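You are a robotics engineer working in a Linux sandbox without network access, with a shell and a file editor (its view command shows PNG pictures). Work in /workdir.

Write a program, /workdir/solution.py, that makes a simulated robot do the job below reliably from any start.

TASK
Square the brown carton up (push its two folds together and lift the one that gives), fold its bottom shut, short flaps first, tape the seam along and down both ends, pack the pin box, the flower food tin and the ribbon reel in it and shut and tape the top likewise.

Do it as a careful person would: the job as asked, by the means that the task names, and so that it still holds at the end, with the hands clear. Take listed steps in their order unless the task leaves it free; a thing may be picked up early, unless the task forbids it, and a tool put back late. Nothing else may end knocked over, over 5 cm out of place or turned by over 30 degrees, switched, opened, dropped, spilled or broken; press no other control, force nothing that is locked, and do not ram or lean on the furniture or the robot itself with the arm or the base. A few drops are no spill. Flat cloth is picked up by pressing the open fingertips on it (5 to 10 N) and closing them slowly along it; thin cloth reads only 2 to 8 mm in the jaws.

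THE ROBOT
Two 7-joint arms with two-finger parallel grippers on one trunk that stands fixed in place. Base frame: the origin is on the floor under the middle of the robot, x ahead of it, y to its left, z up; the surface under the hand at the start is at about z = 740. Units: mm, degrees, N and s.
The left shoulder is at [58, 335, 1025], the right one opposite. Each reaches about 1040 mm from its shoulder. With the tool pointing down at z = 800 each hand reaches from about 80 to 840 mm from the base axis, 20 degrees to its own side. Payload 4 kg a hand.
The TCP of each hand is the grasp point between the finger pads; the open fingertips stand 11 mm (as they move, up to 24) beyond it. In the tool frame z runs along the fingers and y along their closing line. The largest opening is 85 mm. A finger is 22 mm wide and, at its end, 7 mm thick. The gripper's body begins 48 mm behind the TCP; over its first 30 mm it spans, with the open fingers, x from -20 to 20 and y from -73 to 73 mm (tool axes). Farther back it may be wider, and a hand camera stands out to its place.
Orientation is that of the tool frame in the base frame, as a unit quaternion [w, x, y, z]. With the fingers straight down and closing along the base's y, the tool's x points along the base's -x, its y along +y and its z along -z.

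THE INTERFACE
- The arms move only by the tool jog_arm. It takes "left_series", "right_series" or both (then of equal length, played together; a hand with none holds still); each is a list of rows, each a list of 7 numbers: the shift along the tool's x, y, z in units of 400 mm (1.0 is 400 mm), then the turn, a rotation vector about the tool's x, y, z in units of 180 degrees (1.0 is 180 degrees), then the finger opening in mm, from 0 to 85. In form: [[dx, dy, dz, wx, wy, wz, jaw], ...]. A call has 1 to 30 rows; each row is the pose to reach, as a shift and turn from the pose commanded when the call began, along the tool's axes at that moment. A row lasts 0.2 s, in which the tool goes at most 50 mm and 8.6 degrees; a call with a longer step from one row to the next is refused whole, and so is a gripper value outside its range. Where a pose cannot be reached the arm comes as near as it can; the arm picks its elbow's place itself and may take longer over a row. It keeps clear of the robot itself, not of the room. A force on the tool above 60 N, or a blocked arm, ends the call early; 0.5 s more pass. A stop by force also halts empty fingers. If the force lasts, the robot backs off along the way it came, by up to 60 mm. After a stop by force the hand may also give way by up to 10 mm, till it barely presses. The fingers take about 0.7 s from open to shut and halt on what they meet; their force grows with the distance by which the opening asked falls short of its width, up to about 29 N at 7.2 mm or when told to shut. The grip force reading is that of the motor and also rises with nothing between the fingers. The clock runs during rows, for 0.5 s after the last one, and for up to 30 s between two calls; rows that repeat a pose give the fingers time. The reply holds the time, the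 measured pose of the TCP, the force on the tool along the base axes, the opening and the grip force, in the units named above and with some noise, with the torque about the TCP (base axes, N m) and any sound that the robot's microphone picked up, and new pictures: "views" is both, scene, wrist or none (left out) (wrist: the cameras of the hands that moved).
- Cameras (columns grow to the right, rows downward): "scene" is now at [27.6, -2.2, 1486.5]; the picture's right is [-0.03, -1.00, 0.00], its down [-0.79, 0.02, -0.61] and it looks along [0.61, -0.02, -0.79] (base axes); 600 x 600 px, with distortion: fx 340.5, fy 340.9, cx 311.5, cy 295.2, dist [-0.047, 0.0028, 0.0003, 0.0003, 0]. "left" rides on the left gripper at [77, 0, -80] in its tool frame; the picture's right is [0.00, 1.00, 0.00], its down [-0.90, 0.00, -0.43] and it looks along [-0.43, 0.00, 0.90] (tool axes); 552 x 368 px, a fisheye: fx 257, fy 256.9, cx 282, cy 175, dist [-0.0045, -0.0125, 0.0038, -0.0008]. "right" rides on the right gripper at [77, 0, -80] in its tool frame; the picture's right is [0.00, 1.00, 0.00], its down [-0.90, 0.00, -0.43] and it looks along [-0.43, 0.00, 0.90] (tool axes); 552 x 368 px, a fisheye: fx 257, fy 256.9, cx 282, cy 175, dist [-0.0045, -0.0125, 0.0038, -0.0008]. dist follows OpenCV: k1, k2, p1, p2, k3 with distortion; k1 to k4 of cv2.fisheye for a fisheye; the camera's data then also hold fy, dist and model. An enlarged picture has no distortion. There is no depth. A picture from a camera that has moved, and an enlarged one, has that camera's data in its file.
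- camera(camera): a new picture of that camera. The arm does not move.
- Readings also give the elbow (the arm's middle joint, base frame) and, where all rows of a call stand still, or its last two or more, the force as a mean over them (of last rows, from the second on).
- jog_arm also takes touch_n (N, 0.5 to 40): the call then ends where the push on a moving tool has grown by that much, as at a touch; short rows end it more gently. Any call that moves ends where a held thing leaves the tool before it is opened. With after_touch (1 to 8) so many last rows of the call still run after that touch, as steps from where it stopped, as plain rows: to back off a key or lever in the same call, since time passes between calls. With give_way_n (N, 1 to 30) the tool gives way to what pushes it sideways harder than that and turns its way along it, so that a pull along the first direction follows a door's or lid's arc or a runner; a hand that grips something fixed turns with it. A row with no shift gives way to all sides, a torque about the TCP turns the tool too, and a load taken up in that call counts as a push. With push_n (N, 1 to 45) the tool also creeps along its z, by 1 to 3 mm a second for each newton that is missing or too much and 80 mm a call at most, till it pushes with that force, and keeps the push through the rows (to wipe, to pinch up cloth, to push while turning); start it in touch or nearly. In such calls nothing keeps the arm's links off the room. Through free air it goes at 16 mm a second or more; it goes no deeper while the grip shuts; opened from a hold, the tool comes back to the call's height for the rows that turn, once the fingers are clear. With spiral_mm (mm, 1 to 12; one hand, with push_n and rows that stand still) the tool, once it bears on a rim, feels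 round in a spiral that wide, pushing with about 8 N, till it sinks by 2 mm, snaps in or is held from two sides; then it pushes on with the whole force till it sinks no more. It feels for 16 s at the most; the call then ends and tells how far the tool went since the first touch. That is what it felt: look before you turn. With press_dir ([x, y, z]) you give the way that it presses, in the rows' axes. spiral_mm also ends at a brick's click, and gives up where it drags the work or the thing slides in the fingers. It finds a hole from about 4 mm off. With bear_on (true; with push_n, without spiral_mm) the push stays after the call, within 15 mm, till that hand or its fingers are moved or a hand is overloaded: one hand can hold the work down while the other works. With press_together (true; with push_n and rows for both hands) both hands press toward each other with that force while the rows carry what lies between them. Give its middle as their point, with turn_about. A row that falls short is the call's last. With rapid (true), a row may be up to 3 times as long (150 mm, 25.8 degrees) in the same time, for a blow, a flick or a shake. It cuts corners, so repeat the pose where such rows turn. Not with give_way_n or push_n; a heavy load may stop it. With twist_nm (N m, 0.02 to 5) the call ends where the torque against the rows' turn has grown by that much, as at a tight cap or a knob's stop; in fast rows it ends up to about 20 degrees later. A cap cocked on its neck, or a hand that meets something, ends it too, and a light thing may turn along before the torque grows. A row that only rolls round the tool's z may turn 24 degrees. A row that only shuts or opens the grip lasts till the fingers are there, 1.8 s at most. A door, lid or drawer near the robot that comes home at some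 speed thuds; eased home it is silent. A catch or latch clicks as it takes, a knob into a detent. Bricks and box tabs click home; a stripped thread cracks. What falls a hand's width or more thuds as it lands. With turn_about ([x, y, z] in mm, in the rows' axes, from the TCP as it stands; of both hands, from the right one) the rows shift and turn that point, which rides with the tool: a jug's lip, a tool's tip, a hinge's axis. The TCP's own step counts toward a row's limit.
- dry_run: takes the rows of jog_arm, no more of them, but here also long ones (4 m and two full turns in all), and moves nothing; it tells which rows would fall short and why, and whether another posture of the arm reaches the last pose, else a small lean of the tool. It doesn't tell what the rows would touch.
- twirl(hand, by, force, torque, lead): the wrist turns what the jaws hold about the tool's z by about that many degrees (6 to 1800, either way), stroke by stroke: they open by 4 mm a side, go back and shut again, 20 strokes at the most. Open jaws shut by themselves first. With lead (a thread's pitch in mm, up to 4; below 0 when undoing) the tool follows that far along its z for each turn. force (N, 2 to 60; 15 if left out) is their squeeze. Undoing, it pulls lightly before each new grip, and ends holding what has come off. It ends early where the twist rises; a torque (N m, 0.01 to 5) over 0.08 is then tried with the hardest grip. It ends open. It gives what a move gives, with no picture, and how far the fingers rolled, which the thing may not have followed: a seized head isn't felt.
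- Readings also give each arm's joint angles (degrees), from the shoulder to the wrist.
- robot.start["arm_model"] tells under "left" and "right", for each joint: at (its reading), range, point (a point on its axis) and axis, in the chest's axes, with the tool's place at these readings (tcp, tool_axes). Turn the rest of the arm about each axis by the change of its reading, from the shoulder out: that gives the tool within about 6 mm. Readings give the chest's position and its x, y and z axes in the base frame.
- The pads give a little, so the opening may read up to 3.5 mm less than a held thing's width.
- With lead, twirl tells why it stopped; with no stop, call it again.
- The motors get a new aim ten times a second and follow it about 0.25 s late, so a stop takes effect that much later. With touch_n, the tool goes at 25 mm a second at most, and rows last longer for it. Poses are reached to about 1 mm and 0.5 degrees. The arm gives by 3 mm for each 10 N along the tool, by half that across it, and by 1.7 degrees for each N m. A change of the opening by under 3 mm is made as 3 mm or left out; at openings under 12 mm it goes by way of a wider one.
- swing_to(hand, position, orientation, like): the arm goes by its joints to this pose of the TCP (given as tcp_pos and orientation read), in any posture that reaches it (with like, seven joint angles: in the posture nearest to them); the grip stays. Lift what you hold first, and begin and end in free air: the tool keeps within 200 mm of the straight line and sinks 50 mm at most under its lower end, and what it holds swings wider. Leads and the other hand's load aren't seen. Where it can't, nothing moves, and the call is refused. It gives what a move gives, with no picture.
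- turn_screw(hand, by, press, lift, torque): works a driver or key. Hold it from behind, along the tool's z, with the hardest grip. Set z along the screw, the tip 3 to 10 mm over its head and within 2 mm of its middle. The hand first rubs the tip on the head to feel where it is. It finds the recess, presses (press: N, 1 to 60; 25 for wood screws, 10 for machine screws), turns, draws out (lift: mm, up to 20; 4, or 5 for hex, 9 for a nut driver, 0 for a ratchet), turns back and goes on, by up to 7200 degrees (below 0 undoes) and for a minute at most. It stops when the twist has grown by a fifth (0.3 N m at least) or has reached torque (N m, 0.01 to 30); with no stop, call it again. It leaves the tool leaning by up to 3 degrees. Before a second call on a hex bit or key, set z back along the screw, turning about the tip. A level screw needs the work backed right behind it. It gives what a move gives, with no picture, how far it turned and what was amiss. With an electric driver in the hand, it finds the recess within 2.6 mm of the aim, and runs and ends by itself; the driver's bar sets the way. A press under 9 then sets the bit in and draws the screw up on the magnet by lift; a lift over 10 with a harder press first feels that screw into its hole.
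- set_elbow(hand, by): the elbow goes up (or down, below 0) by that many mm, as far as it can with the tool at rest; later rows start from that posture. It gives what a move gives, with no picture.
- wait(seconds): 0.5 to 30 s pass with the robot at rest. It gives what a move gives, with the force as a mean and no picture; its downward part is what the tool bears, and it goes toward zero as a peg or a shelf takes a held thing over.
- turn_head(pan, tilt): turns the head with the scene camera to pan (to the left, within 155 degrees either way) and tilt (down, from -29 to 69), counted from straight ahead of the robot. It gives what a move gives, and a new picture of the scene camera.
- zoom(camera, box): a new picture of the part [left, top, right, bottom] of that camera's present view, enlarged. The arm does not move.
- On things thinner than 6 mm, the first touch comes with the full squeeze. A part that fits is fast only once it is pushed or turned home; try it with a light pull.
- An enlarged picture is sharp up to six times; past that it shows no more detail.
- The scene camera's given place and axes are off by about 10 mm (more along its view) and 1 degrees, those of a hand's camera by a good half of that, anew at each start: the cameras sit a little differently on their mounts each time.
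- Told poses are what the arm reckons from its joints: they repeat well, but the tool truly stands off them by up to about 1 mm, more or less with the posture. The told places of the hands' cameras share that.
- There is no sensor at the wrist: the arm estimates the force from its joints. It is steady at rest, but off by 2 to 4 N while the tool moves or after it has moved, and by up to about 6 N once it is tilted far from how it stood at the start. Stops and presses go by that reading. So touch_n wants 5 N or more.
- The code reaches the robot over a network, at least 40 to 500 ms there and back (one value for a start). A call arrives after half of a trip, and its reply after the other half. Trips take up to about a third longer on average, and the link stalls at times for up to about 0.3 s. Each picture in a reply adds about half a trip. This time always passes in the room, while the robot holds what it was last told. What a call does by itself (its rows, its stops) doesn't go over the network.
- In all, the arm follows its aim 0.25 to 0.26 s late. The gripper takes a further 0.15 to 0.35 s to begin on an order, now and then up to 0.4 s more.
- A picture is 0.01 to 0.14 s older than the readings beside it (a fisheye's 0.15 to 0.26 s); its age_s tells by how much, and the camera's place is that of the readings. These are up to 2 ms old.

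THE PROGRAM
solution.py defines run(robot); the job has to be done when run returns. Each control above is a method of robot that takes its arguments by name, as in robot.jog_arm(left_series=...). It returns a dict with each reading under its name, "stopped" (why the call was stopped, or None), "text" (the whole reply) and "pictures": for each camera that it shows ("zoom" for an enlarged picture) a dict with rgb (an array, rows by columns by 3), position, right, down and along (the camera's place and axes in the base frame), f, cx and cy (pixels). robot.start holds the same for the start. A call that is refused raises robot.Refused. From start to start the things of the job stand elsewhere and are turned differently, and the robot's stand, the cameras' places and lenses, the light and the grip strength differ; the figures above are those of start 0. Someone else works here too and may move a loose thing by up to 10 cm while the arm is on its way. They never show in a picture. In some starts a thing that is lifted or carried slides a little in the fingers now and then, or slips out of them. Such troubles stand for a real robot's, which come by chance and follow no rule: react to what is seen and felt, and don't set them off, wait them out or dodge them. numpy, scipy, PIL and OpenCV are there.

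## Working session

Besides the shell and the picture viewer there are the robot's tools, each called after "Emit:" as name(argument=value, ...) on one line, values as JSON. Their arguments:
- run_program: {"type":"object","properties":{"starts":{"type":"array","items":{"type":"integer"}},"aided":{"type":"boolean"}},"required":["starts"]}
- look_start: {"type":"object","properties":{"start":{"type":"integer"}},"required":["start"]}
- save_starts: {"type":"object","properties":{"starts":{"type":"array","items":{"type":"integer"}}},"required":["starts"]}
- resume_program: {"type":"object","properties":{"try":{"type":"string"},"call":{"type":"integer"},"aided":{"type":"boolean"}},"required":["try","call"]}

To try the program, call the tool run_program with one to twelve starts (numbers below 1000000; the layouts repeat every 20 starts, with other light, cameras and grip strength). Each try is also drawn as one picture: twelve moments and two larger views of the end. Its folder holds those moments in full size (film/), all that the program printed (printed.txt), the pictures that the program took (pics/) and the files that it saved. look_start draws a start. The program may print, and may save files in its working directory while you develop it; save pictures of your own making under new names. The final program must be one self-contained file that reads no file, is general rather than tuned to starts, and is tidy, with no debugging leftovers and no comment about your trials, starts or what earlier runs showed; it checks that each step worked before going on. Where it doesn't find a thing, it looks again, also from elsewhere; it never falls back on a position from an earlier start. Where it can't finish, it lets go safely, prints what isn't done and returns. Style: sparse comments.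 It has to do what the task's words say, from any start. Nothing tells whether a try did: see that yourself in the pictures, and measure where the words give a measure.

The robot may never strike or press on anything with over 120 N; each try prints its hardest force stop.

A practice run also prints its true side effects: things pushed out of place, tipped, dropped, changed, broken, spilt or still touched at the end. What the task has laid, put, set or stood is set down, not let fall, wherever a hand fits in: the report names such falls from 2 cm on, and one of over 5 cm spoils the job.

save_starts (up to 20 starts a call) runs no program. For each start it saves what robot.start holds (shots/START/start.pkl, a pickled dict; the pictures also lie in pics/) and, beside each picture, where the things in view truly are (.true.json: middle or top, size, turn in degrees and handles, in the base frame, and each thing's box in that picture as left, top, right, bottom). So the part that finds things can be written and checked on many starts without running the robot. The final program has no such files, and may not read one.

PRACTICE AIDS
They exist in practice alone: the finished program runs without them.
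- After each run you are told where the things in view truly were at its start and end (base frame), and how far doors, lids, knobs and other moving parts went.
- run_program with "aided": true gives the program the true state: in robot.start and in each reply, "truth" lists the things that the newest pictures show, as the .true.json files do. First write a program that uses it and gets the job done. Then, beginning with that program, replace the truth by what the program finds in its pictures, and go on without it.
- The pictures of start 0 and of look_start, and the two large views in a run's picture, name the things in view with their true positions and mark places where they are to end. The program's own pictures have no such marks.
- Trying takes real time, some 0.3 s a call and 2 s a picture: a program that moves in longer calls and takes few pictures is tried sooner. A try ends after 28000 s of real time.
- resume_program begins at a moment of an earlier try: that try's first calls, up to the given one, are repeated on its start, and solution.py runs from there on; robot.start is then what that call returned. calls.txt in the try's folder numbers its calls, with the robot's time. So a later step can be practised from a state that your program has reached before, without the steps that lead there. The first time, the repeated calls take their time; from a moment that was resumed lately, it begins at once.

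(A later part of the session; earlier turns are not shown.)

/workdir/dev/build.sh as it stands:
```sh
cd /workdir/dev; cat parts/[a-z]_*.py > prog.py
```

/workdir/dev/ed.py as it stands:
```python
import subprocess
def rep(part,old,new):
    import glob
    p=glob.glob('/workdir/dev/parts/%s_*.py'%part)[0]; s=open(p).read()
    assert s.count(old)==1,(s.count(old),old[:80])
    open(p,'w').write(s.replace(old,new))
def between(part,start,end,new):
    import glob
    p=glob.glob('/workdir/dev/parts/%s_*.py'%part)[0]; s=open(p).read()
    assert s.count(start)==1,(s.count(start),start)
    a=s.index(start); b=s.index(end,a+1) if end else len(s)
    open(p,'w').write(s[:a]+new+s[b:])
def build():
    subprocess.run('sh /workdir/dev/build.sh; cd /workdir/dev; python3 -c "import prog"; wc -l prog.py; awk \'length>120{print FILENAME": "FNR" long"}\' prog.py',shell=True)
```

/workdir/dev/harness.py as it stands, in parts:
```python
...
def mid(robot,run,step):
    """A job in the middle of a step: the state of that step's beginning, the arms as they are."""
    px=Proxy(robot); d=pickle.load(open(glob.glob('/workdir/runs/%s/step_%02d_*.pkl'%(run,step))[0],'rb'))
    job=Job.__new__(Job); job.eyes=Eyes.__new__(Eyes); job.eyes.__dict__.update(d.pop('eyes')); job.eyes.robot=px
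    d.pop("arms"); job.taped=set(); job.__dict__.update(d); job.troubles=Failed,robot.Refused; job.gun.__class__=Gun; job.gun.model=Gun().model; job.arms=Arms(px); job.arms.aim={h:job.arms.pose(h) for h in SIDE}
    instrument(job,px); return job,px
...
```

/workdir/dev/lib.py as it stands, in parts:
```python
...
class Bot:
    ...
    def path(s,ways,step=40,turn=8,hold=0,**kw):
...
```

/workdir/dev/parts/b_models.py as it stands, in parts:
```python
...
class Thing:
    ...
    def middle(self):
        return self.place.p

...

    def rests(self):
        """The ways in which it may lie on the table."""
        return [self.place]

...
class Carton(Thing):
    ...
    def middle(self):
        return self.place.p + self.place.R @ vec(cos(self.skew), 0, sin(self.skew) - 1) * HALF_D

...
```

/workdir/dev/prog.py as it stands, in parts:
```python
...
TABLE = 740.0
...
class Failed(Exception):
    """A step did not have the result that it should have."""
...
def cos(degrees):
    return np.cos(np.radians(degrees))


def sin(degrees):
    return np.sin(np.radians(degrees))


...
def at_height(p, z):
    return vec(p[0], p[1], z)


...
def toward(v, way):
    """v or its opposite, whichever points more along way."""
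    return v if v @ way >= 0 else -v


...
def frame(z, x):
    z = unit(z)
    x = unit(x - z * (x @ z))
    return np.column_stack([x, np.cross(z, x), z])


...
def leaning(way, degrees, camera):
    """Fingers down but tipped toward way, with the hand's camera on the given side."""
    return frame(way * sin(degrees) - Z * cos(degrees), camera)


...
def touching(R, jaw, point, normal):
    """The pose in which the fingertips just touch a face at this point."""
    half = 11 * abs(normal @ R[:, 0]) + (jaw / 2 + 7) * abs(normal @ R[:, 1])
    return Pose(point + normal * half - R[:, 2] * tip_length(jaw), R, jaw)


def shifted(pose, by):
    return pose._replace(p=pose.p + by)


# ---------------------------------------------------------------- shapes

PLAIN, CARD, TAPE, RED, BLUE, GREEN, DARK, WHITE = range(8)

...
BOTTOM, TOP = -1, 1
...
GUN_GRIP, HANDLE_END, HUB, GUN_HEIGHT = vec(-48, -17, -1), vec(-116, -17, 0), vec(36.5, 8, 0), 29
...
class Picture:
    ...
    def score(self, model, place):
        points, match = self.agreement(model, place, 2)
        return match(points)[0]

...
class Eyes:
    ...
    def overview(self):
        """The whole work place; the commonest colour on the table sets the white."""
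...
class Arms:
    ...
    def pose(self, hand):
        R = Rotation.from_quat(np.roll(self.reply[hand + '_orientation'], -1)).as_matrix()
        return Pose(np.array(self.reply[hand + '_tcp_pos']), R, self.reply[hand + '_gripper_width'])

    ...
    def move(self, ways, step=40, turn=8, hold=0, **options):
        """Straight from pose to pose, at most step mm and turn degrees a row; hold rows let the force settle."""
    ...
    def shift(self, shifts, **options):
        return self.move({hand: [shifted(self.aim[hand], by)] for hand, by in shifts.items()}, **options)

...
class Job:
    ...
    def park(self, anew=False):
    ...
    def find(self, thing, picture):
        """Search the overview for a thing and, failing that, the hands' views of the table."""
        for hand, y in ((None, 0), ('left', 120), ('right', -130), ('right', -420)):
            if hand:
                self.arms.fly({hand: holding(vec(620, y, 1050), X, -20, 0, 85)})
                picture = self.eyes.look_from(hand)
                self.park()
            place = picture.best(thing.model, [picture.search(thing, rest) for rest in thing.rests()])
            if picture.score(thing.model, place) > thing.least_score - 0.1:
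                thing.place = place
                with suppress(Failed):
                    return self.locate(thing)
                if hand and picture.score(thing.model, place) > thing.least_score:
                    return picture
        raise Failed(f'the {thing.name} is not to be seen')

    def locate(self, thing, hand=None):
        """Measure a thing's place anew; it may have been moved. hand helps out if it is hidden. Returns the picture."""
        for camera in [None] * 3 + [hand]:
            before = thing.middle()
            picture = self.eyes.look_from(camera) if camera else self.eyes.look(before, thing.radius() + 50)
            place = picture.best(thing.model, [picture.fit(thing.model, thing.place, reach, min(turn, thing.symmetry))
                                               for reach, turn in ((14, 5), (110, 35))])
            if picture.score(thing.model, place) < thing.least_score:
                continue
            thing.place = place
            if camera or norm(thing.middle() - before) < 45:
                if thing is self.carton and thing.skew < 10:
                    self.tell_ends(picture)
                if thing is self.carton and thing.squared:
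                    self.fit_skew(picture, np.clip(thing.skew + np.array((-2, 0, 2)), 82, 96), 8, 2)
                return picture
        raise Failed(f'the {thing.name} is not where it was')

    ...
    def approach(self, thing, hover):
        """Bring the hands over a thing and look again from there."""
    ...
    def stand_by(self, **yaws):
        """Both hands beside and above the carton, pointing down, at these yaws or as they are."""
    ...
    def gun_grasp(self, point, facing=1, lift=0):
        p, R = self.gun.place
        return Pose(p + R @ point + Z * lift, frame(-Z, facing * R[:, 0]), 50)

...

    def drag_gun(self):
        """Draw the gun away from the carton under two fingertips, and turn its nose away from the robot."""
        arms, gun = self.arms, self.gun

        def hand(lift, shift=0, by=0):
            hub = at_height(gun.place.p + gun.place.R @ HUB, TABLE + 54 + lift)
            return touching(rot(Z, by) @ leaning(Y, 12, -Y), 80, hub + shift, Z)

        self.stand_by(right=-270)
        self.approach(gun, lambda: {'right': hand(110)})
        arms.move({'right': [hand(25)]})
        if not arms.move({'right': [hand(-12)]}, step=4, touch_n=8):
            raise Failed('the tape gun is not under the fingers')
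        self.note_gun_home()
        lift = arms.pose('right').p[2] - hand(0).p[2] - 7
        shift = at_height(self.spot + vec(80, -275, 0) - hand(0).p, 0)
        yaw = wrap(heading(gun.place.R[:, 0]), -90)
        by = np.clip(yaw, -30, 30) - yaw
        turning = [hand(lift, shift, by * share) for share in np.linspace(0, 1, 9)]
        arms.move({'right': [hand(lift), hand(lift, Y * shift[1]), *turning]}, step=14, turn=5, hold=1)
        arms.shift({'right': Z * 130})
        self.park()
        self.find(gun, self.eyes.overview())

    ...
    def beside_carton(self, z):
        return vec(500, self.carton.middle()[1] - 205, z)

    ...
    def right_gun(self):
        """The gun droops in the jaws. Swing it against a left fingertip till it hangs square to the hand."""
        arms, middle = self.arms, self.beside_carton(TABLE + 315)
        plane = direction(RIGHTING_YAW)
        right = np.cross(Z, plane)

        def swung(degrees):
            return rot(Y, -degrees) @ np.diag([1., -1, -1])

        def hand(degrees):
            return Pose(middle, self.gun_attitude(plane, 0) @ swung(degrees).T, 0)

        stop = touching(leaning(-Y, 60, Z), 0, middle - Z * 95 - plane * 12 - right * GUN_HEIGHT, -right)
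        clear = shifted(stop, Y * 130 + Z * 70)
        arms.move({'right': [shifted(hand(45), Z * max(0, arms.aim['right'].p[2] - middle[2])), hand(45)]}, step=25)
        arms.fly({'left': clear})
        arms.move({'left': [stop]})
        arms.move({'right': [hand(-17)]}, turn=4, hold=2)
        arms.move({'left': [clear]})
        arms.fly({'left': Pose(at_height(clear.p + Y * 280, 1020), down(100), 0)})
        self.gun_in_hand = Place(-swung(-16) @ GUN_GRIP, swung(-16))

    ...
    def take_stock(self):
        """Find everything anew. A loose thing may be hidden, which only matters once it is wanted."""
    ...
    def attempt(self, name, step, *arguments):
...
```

View /workdir/m.png

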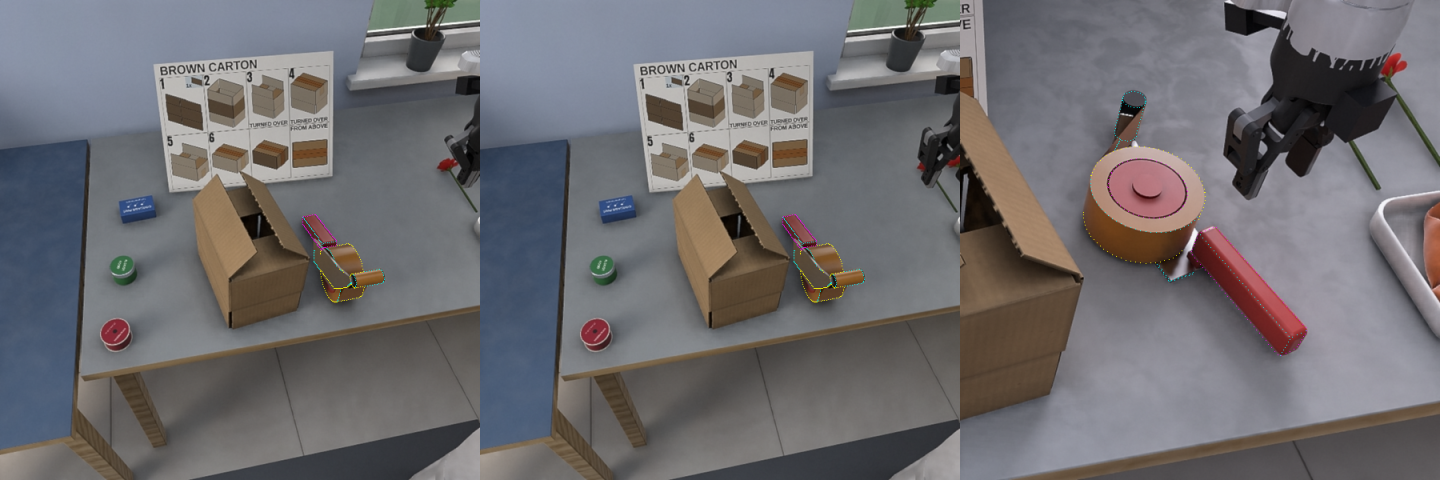

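```bash
cd /workdir; for r in runs/0[3-6]*_start*; do s=${r##*start}; e=$(grep -h "  edge" $r/log.txt $r/printed.txt 2>/dev/null | head -1 | cut -c1-42); [ -n "$e" ] && echo "$((s%20)) $s $e"; done | sort -n | awk '!a[$2]++'
```

```text
0 0   edge 311 leaflet [792.2 -95.3 872. ] whi
0 60   edge 312 leaflet [793.6 -95.6 872. ] whi
1 1   edge 362 leaflet [ 799.2 -243.7  872. ] 
1 41   edge 362 leaflet [ 799.6 -244.   872. ] 
2 2   edge 311 leaflet [ 745.5 -221.4  872. ] 
2 62   edge 311 leaflet [ 744.1 -222.8  872. ] 
3 3   edge 362 leaflet [ 790.5 -211.4  872. ] 
3 63   edge 361 leaflet [ 791.9 -210.4  872. ] 
4 24   edge 361 leaflet [ 816.1 -112.6  872. ] 
4 4   edge 361 leaflet [ 817.3 -114.   872. ] 
5 45   edge 361 leaflet [ 808.5 -188.3  872. ] 
5 5   edge 361 leaflet [ 807.1 -188.3  872. ] 
6 46   edge 310 leaflet [741.1  73.7 872. ] whi
6 6   edge 311 leaflet [740.1  73.7 872. ] whi
6 66   edge 311 leaflet [740.1  73.5 872. ] whi
7 67   edge 311 leaflet [ 695.  -131.8  872. ] 
7 7   edge 311 leaflet [ 695.  -131.8  872. ] 
8 68   edge 361 leaflet [ 795.5 -261.   872. ] 
8 8   edge 361 leaflet [ 798.1 -261.7  872. ] 
9 49   edge 311 leaflet [ 754.4 -107.   872. ] 
9 9   edge 311 leaflet [ 752.6 -106.9  872. ] 
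10 10   edge 311 leaflet [787.8 -67.6 872. ] whi
10 70   edge 311 leaflet [787.8 -67.9 872. ] whi
11 11   edge 361 leaflet [ 801.3 -172.   872. ] 
11 51   edge 362 leaflet [ 801.4 -172.3  872. ] 
12 72   edge 312 leaflet [763.9 -85.4 872. ] whi
13 13   edge 311 leaflet [720.6 -81.1 872. ] whi
13 73   edge 311 leaflet [718.7 -82.6 872. ] whi
14 74   edge 311 leaflet [782.9 -36.8 872. ] whi
15 75   edge 311 leaflet [741.8 -30.4 872. ] whi
16 16   edge 311 leaflet [688.8 -28.8 872. ] whi
16 76   edge 312 leaflet [688.8 -30.3 872. ] whi
17 77   edge 362 leaflet [ 831.7 -130.6  872. ] 
18 38   edge 361 leaflet [796.4 -65.3 872. ] whi
18 78   edge 361 leaflet [797.  -65.4 872. ] whi
19 19   edge 360 leaflet [ 808.4 -208.6  872. ] 
19 79   edge 362 leaflet [ 809.8 -208.9  872. ] 
```

```bash
cd /workdir/dev; python3 - <<'EOF'
from ed import *
rep('b','''    def rests(self):
        """The ways in which it may lie on the table."""
''','''    def margin(self, picture, place):
        """Above 0 if the picture shows it at this place."""
        return picture.score(self.model, place) - self.least_score

    def rests(self):
        """The ways in which it may lie on the table."""
''')
rep('b','''    def rests(self):
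        """On its side plate, on its other side, and on edge either way up."""
''','''    def margin(self, picture, place):
        return super().margin(picture, place) + 0.2 * on_edge(place)

    def rests(self):
        """On its side plate, on its other side, and on edge either way up."""
''')
rep('a','''def shifted(pose, by):
    return pose._replace(p=pose.p + by)
''','''def shifted(pose, by):
    return pose._replace(p=pose.p + by)


def on_edge(place):
    return abs(place.R[2, 2]) < 0.5
''')
rep('f','''            if picture.score(thing.model, place) > thing.least_score - 0.1:
''','''            if thing.margin(picture, place) > -0.1:
''')
rep('f','''                if hand and picture.score(thing.model, place) > thing.least_score:
''','''                if hand and thing.margin(picture, place) > 0:
''')
rep('f','''            if picture.score(thing.model, place) < thing.least_score:
                continue
''','''            if thing.margin(picture, place) < 0:
                continue
''')
rep('f','''    def drag_gun(self):
''','''    def tip_gun(self):
        """Lay over a gun that stands on edge, away from the carton and from the table's edge."""
        arms, gun = self.arms, self.gun
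        way = toward(gun.place.R[:, 2], X - Y)

        def hand(along, lift=0):
            hub = at_height(gun.place.p + gun.place.R @ HUB, TABLE + 92 + lift)
            return touching(leaning(-way, 15, way), 0, hub + way * along, -way)

        self.stand_by(right=-270)
        self.approach(gun, lambda: {'right': hand(-44, 110)})
        if arms.move({'right': [hand(-44)]}, step=5, touch_n=10):
            raise Failed('the fingers met the tape gun')
        arms.move({'right': [hand(25)]}, step=5, hold=2)
        arms.shift({'right': Z * 130})
        self.park()
        self.find(gun, self.eyes.overview())
        if on_edge(gun.place):
            raise Failed('the tape gun stays on edge')

    def drag_gun(self):
''')
rep('f','''        arms, gun = self.arms, self.gun
        for _ in range(3):
            cramped''','''        arms, gun = self.arms, self.gun
        if on_edge(gun.place):
            self.tip_gun()
        for _ in range(3):
            cramped''')
rep('f','''        arms, middle = self.arms, self.beside_carton(TABLE + 315)
''','''        arms, middle = self.arms, self.beside_carton(TABLE + 315)
        middle[0] = max(middle[0], self.edge + 175)
''')
build()
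EOF
cat > /workdir/solution.py <<'EOF'
import sys; sys.path.insert(0,'/workdir/dev')
from harness import *
def run(robot):
    job,px=mid(robot,'067_start63',6)
    job.put_back={'right':(job.gun,job.gun.place,job.gun_grasp(GUN_GRIP-8*X,lift=2))}
    job.take_stock()
    print(job.attempt('tape',job.tape,BOTTOM))
EOF
```

```text
1704 prog.py
```

Emit:
resume_program(try="067_start63", call=146, aided=true)

```text
start 63: the program ran to its end; ended at 688 s after 112 calls; force stops 0; side effects: none; picture: runs/068_start63/film.png
truly, at the start (base frame, mm): pin box middle [744.0, 79.0, 754.0], turned 94.0 degrees; brown carton inside top [593.0, -104.0, 813.0], turned -137.0 degrees; flower food tin middle [567.0, 114.0, 760.0], turned 166.0 degrees; ribbon reel middle [423.0, 131.0, 755.0], turned 137.0 degrees; brown carton back wall middle [521.0, -232.0, 751.0], turned to 178.0 degrees (shut 90.0, open 0.0); brown carton back bottom flap middle [462.0, -169.0, 751.0], turned to 0.0 degrees (shut 90.0, open 0.0); brown carton right bottom flap middle [443.0, -193.0, 744.0], turned to -0.0 degrees (shut 90.0, open 0.0); brown carton back top flap middle [580.0, -295.0, 751.0], turned to 0.0 degrees (shut 90.0, open 0.0); brown carton front bottom flap middle [564.0, -74.0, 742.0], turned to 0.0 degrees (shut 90.0, open 0.0); brown carton left wall middle [645.0, -116.0, 748.0], turned to 2.0 degrees (shut 90.0, open 0.0); brown carton front top flap middle [682.0, -200.0, 742.0], turned to 0.0 degrees (shut 90.0, open 0.0); brown carton left bottom flap middle [589.0, -56.0, 748.0], turned to 0.0 degrees (shut 90.0, open 0.0); brown carton left top flap middle [701.0, -176.0, 748.0], turned to 0.0 degrees (shut 90.0, open 0.0); red tape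 gun middle [676.0, -522.0, 769.0], turned -1.0 degrees; taped posy middle [569.0, 575.0, 795.0], turned 90.0 degrees; carton leaflet middle [883.0, -216.0, 873.0], turned -93.0 degrees
truly, at the end (base frame, mm): brown carton middle [519.0, -208.0, 861.0], turned 10.0 degrees; pin box middle [744.0, 79.0, 754.0], turned 94.0 degrees; brown carton inside top [507.0, -137.0, 906.0], turned 10.0 degrees; flower food tin middle [567.0, 114.0, 760.0], turned 166.0 degrees; ribbon reel middle [423.0, 131.0, 755.0], turned 137.0 degrees; red tape gun middle [684.0, -492.0, 789.0], turned -75.0 degrees; brown carton back bottom flap middle [505.0, -90.0, 937.0], turned to 44.8 degrees (shut 90.0, open 0.0); brown carton back wall middle [501.0, -66.0, 861.0], turned to 92.8 degrees (shut 90.0, open 0.0); red rose middle [674.0, -716.0, 754.0], turned -63.0 degrees; brown carton right bottom flap middle [575.0, -124.0, 907.0], turned to 91.9 degrees (shut 90.0, open 0.0); brown carton left bottom flap middle [445.0, -150.0, 909.0], turned to 89.0 degrees (shut 90.0, open 0.0); brown carton back top flap middle [501.0, -66.0, 775.0], turned to 0.4 degrees (shut 90.0, open 0.0); brown carton right wall middle [610.0, -119.0, 861.0], turned to 87.2 degrees (shut 90.0, open 0.0); red rose middle [674.0, -796.0, 754.0], turned -63.0 degrees; brown carton front bottom flap middle [515.0, -183.0, 937.0], turned to 46.1 degrees (shut 90.0, open 0.0); brown carton left wall middle [409.0, -154.0, 861.0], turned to 87.2 degrees (shut 90.0, open 0.0)
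truly, parts that move: brown carton back wall turns from 90 (shut) to 0 (open) degrees: 178 at the start, 45 to 178 on the way, 92.8 at the end; brown carton back bottom flap turns from 90 (shut) to 0 (open) degrees: 0 at the start, 0 to 88.4 on the way, 44.8 at the end; brown carton right bottom flap turns from 90 (shut) to 0 (open) degrees: -0 at the start, -0 to 152.5 on the way, 91.9 at the end; brown carton back top flap turns from 90 (shut) to 0 (open) degrees: 0 at the start, 0 to 0.5 on the way, 0.4 at the end; brown carton front bottom flap turns from 90 (shut) to 0 (open) degrees: 0 at the start, 0 to 90.3 on the way, 46.1 at the end; brown carton left wall turns from 90 (shut) to 0 (open) degrees: 2 at the start, 2 to 135 on the way, 87.2 at the end; brown carton front top flap turns from 90 (shut) to 0 (open) degrees: 0 at the start, 0 to 0.7 on the way, 0.3 at the end; brown carton left bottom flap turns from 90 (shut) to 0 (open) degrees: 0 at the start, 0 to 145 on the way, 89 at the end
aw 0.0 ERR [-1.1 -0.5  0. ] 0.0 
  [500] z25 1.04 tape gun [ 514.7 -413.4  789. ] yaw -143.6 ERR [-0.3 -0.4  0. ] 0.4 tilt 90 
  [514] z27 1.06 tape gun [ 546.4 -451.8  789. ] yaw -125.9 ERR [-0.6 -0.8  0. ] 0.1 tilt 90 
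Trying to tape: the tape gun stays on edge
  [536] z29 1.29 carton [ 504.4 -137.   861.5] yaw 10.1 skew 86 ERR [-0.9  0.5  0.5] [ 0.  -0.   0.2] true skew 87 folds 46/91/44/89 0/?/?/0 
  [536] z30 1.05 tape gun [ 546.3 -451.6  789. ] yaw -125.8 ERR [-0.7 -0.6  0. ] 0.2 tilt 90 
  [536] z31 1.60 pin box [743.6  78.4 754. ] yaw 94.6 ERR [-0.4 -0.6  0. ] 0.6 
  [536] z32 1.66 ribbon reel [422.5 130.4 755. ] yaw 0.0 ERR [-0.5 -0.6  0. ] 0.0 
  [536] z33 1.59 flower food tin [565.9 113.5 760. ] yaw 0.0 ERR [-1.1 -0.5  0. ] 0.0 
  [561] z34 1.05 tape gun [ 546.3 -451.6  789. ] yaw -125.8 ERR [-0.7 -0.6  0. ] 0.2 tilt 90 
  [574] z36 1.06 tape gun [ 588.2 -478.4  789. ] yaw -108.8 ERR [ 0.2 -0.4  0. ] 0.2 tilt 90 
Trying to tape: the tape gun stays on edge
  [592] z38 1.29 carton [ 504.4 -137.   861.5] yaw 10.1 skew 86 ERR [-0.9  0.5  0.5] [ 0.  -0.   0.2] true skew 87 folds 46/91/44/89 0/?/?/0 
  [592] z39 1.06 tape gun [ 587.8 -478.2  789. ] yaw -108.8 ERR [-0.2 -0.2  0. ] 0.2 tilt 90 
  [592] z40 1.60 pin box [743.6  78.4 754. ] yaw 94.6 ERR [-0.4 -0.6  0. ] 0.6 
  [592] z41 1.66 ribbon reel [422.5 130.4 755. ] yaw 0.0 ERR [-0.5 -0.6  0. ] 0.0 
  [592] z42 1.59 flower food tin [565.9 113.5 760. ] yaw 0.0 ERR [-1.1 -0.5  0. ] 0.0 
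  [617] z43 1.06 tape gun [ 587.8 -478.2  789. ] yaw -108.8 ERR [-0.2 -0.2  0. ] 0.2 tilt 90 
  [631] z45 1.04 tape gun [ 635.  -492.1  789. ] yaw -92.3 ERR [ 0.  -0.1  0. ] -0.3 tilt 90 
Trying to tape: the tape gun stays on edge
  [651] z47 1.29 carton [ 504.4 -137.   861.5] yaw 10.1 skew 86 ERR [-0.9  0.5  0.5] [ 0.  -0.   0.2] true skew 87 folds 46/91/44/89 0/?/?/0 
  [651] z48 1.03 tape gun [ 635.2 -492.3  789. ] yaw -92.4 ERR [ 0.2 -0.3  0. ] -0.4 tilt 90 
  [651] z49 1.60 pin box [743.6  78.4 754. ] yaw 94.6 ERR [-0.4 -0.6  0. ] 0.6 
  [651] z50 1.66 ribbon reel [422.5 130.4 755. ] yaw 0.0 ERR [-0.5 -0.6  0. ] 0.0 
  [651] z51 1.59 flower food tin [565.9 113.5 760. ] yaw 0.0 ERR [-1.1 -0.5  0. ] 0.0 
  [676] z52 1.02 tape gun [ 635.2 -492.3  789. ] yaw -92.4 ERR [ 0.2 -0.3  0. ] -0.4 tilt 90 
   ![688] ['tip_gun:1282'] right hand out of reach, approached as far as the arm can: row 3 (row 3: joint 6 at its end (1 is at the shoulder); short by 21.0 mm and 0.0 degrees)
Trying to tape: a pose is out of reach
False
```

```bash
cd /workdir/dev; python3 - <<'EOF'
from ed import *
between('f','''    def tip_gun(self):''','''    def drag_gun(self):''','''    def tip_gun(self):
        """Press on the roll of a gun that stands on edge and draw it over, away from the carton and the table's edge."""
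        arms, gun = self.arms, self.gun
        way = toward(gun.place.R[:, 2], X - Y)

        def hand(radius, degrees=-4):
            foot = at_height(gun.place.p + gun.place.R @ HUB, TABLE) + way * 24
            return touching(frame(-Z, way), 0, foot + radius * (way * sin(degrees) + Z * cos(degrees)), Z)

        self.stand_by(right=-270)
        self.approach(gun, lambda: {'right': shifted(hand(109), Z * 110)})
        arms.move({'right': [hand(135)]})
        if not arms.move({'right': [hand(97)]}, step=4, touch_n=8):
            raise Failed('the tape gun is not under the fingers')
        radius = arms.pose('right').p[2] - hand(0).p[2] - 3
        arms.move({'right': [hand(radius, degrees) for degrees in range(0, 46, 3)]}, step=6, hold=2)
        arms.shift({'right': Z * 130})
        self.park()
        self.find(gun, self.eyes.overview())
        if on_edge(gun.place):
            raise Failed('the tape gun stays on edge')

''')
build()
EOF
cat > /workdir/solution.py <<'EOF'
import sys; sys.path.insert(0,'/workdir/dev')
from harness import *
def run(robot):
    prog.TRIES=2
    job,px=mid(robot,'067_start63',6)
    job.put_back={'right':(job.gun,job.gun.place,job.gun_grasp(GUN_GRIP-8*X,lift=2))}
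    job.take_stock()
    print(job.attempt('tape',job.tape,BOTTOM))
EOF
grep -n "tip_gun" /workdir/runs/068_start63/moves.txt | head -8 | cut -c1-220
```

```text
1706 prog.py
prog.py: 1269 long
3:[396.3] take_gun:1357>tip_gun:1279 | r22 [455 -269 854] F[1.9 -0.8 0.8] M[4 27 21] w0.0 q[-22 31 -27 112 -2 40 -89]
4:[400.1] take_gun:1357>tip_gun:1281 | r16 [456 -339 855] F[0.1 -1.2 2.3] M[8 14 6] w0.0 q[-30 32 -26 110 -2 43 -80]
5:[401.7] take_gun:1357>tip_gun:1282 | r4 [456 -338 986] F[0.5 0.3 1. ] M[-9 10 -8] w0.0 q[-34 20 -29 99 -6 66 -80]
14:[450.3] take_gun:1357>tip_gun:1279 | r22 [445 -333 855] F[-1.2 -0.9 -1.9] M[19 -15 6] w0.0 q[-32 34 -30 107 3 49 -68]
15:[454.3] take_gun:1357>tip_gun:1281 | r16 [468 -399 856] F[0.3 -1.8 -0.3] M[7 17 2] w0.0 q[-37 37 -28 100 4 54 -61]
16:[456.0] take_gun:1357>tip_gun:1282 | r4 [468 -398 986] F[0.1 -0.1 1.5] M[-4 3 -13] w0.0 q[-39 27 -31 89 0 75 -61]
25:[505.6] take_gun:1357>tip_gun:1279 | r22 [456 -395 855] F[1.4 0.7 1.2] M[-25 20 15] w0.0 q[-38 39 -33 99 11 59 -52]
26:[509.5] take_gun:1357>tip_gun:1281 | r16 [498 -452 855] F[0.8 -0.5 1.1] M[-4 27 2] w0.0 q[-40 45 -32 87 13 66 -47]
```

Emit:
resume_program(try="067_start63", call=146, aided=true)

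```text
start 63: the program ran to its end; ended at 663 s after 114 calls; force stops 0; side effects: none; picture: runs/069_start63/film.png
truly, at the start (base frame, mm): pin box middle [744.0, 79.0, 754.0], turned 94.0 degrees; brown carton inside top [593.0, -104.0, 813.0], turned -137.0 degrees; flower food tin middle [567.0, 114.0, 760.0], turned 166.0 degrees; ribbon reel middle [423.0, 131.0, 755.0], turned 137.0 degrees; brown carton back wall middle [521.0, -232.0, 751.0], turned to 178.0 degrees (shut 90.0, open 0.0); brown carton back bottom flap middle [462.0, -169.0, 751.0], turned to 0.0 degrees (shut 90.0, open 0.0); brown carton right bottom flap middle [443.0, -193.0, 744.0], turned to -0.0 degrees (shut 90.0, open 0.0); brown carton back top flap middle [580.0, -295.0, 751.0], turned to 0.0 degrees (shut 90.0, open 0.0); brown carton front bottom flap middle [564.0, -74.0, 742.0], turned to 0.0 degrees (shut 90.0, open 0.0); brown carton left wall middle [645.0, -116.0, 748.0], turned to 2.0 degrees (shut 90.0, open 0.0); brown carton front top flap middle [682.0, -200.0, 742.0], turned to 0.0 degrees (shut 90.0, open 0.0); brown carton left bottom flap middle [589.0, -56.0, 748.0], turned to 0.0 degrees (shut 90.0, open 0.0); brown carton left top flap middle [701.0, -176.0, 748.0], turned to 0.0 degrees (shut 90.0, open 0.0); red tape gun middle [676.0, -522.0, 769.0], turned -1.0 degrees; taped posy middle [569.0, 575.0, 795.0], turned 90.0 degrees; carton leaflet middle [883.0, -216.0, 873.0], turned -93.0 degrees
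truly, at the end (base frame, mm): brown carton middle [523.0, -208.0, 861.0], turned 11.0 degrees; pin box middle [744.0, 79.0, 754.0], turned 94.0 degrees; brown carton inside top [509.0, -137.0, 906.0], turned 11.0 degrees; flower food tin middle [567.0, 114.0, 760.0], turned 166.0 degrees; ribbon reel middle [423.0, 131.0, 755.0], turned 137.0 degrees; brown carton back wall middle [502.0, -66.0, 861.0], turned to 92.7 degrees (shut 90.0, open 0.0); brown carton front bottom flap middle [516.0, -173.0, 912.0], turned to 90.2 degrees (shut 90.0, open 0.0); brown carton back bottom flap middle [509.0, -101.0, 912.0], turned to 90.4 degrees (shut 90.0, open 0.0); brown carton left bottom flap middle [448.0, -151.0, 908.0], turned to 90.3 degrees (shut 90.0, open 0.0); brown carton right bottom flap middle [577.0, -123.0, 907.0], turned to 91.8 degrees (shut 90.0, open 0.0); brown carton left wall middle [412.0, -156.0, 861.0], turned to 87.3 degrees (shut 90.0, open 0.0); brown carton front top flap middle [523.0, -208.0, 775.0], turned to 0.6 degrees (shut 90.0, open 0.0); brown carton right wall middle [612.0, -117.0, 861.0], turned to 87.3 degrees (shut 90.0, open 0.0); brown carton back top flap middle [502.0, -66.0, 775.0], turned to 0.3 degrees (shut 90.0, open 0.0); red tape gun middle [669.0, -521.0, 769.0], turned -1.0 degrees; brown carton left top flap middle [412.0, -156.0, 779.0], turned to 0.0 degrees (shut 90.0, open 0.0)
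truly, parts that move: brown carton back wall turns from 90 (shut) to 0 (open) degrees: 178 at the start, 92.7 to 178 on the way, 92.7 at the end; brown carton back bottom flap turns from 90 (shut) to 0 (open) degrees: 0 at the start, 0 to 90.4 on the way, 90.4 at the end; brown carton right bottom flap turns from 90 (shut) to 0 (open) degrees: -0 at the start, -0 to 91.9 on the way, 91.8 at the end; brown carton back top flap turns from 90 (shut) to 0 (open) degrees: 0 at the start, -1 to 0.4 on the way, 0.3 at the end; brown carton front bottom flap turns from 90 (shut) to 0 (open) degrees: 0 at the start, 0 to 90.3 on the way, 90.2 at the end; brown carton left wall turns from 90 (shut) to 0 (open) degrees: 2 at the start, 2 to 87.3 on the way, 87.3 at the end; brown carton front top flap turns from 90 (shut) to 0 (open) degrees: 0 at the start, 0 to 1.7 on the way, 0.6 at the end; brown carton left bottom flap turns from 90 (shut) to 0 (open) degrees: 0 at the start, 0 to 90.3 on the way, 90.3 at the end
5] [ 0.  -0.   0.2] true skew 87 folds 46/91/44/89 0/?/?/0 
  [370] z03 0.93 tape gun [ 492.6 -316.6  789. ] yaw -179.0 ERR [-0.4 -0.6  0. ] -0.0 tilt 90 
  [370] z04 1.60 pin box [743.6  78.4 754. ] yaw 94.6 ERR [-0.4 -0.6  0. ] 0.6 
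  [370] z05 1.65 ribbon reel [422.5 130.4 755. ] yaw 0.0 ERR [-0.5 -0.6  0. ] 0.0 
  [370] z06 1.59 flower food tin [565.9 113.5 760. ] yaw 0.0 ERR [-1.1 -0.5  0. ] 0.0 
  [395] z07 0.92 tape gun [ 492.6 -316.6  789. ] yaw -179.0 ERR [-0.4 -0.6  0. ] -0.0 tilt 90 
   ![400] ['tip_gun:1280'] stopped in row 9 (right hand): the force on the tool changed by as much as was asked; the commanded pose now lies on the row's line, as far along as the tool got
  [409] z09 1.00 tape gun [ 487.4 -342.4  767. ] yaw -176.5 ERR [-0.6  0.6  0. ] -0.5 tilt 176 
  [426] z10 0.99 tape gun [ 487.4 -342.4  767. ] yaw -176.5 ERR [-0.6  0.6  0. ] -0.5 tilt 176 
  [459] z11 1.31 tape gun [ 572.9 -402.5  769. ] yaw -14.1 ERR [1.9 0.5 0. ] 0.9 
  [462] z12 1.37 tape gun [ 572.5 -402.2  769. ] yaw -14.1 ERR [1.5 0.8 0. ] 0.9 
  [495] z13 1.29 carton [ 504.4 -137.   861.5] yaw 10.1 skew 86 ERR [-0.9  0.5  0.5] [ 0.  -0.   0.2] true skew 87 folds 46/91/44/89 0/0/0/? 
  [500] z14 0.90 gun in hand [ 41.8 -17.   -9.3] -13.970209067782115 true [ 41.5 -16.1  -9. ] tau -13.9
   resync right [14.3  2.5 -0.2] [14.5  0.8] ['tape', 'lay_tape', 'tape_near_end']
Trying to tape: it slipped out of the fingers
  [608] z16 0.72 carton [ 509.6 -137.1  861.5] yaw 11.3 skew 88 ERR [-0.6  0.4  0.5] [ 0.  -0.   0.3] true skew 87 folds 90/91/90/90 0/?/?/0 
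  [608] z17 1.57 tape gun [ 654.4 -535.2  769. ] yaw 5.5 ERR [ 1.4 -0.2  0. ] 0.5 
  [608] z18 1.60 pin box [743.6  78.4 754. ] yaw 94.6 ERR [-0.4 -0.6  0. ] 0.6 
  [608] z19 1.65 ribbon reel [422.5 130.4 755. ] yaw 0.0 ERR [-0.5 -0.6  0. ] 0.0 
  [608] z20 1.59 flower food tin [565.9 113.5 760. ] yaw 0.0 ERR [-1.1 -0.5  0. ] 0.0 
  [630] z21 1.56 tape gun [ 654.4 -535.2  769. ] yaw 5.5 ERR [ 1.4 -0.2  0. ] 0.5 
  [662] z22 1.14 carton [ 509.5 -137.4  861.5] yaw 10.9 skew 88 ERR [-0.7 -0.   0.5] [ 0.  -0.  -0.1] true skew 87 folds 90/91/90/90 0/?/0/0 
   folds [90, 90]
  [662] z22 1.14 carton [ 509.5 -137.4  861.5] yaw 10.9 skew 88 ERR [-0.7 -0.   0.5] [ 0.  -0.  -0.1] true skew 87 folds 90/91/90/90 0/?/0/0 
   tape (-95, 0) True [[3, -19, -64], [4, -17, -63]]
   tape (-30, 0) True [[5, -16, -65], [5, -16, -65]]
   tape (35, 0) True [[6, -15, -63], [5, -16, -63]]
   tape (103.5, -30) True [[13, -5, -36], [12, -6, -37]]
True
```

```bash
cd /workdir/dev; python3 - <<'EOF'
from ed import *
rep('f','''"""Press on the roll of a gun that stands on edge and draw it over, away from the carton and the table's edge."""''','''"""Press on the roll of a gun that stands on edge and draw it over, away from carton and table edge."""''')
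build()
EOF
cp prog.py prog_070.py; cp prog.py ../solution.py; python3 -m pyflakes prog.py 2>&1 | head; grep -n "#" prog.py | grep -v -- "----"
```

```text
1706 prog.py
python3.13: No module named pyflakes
152:# The carton's axes: u along its seams, h from bottom to top, d across; the origin is its middle.
178:# The gun's axes: x from handle to nose, z along its roll, upward as it lies on its side plate.
1067:            # Nearer upright the fingertip would fold under.
1265:        # It comes down nose first and slides forward as it settles.
```

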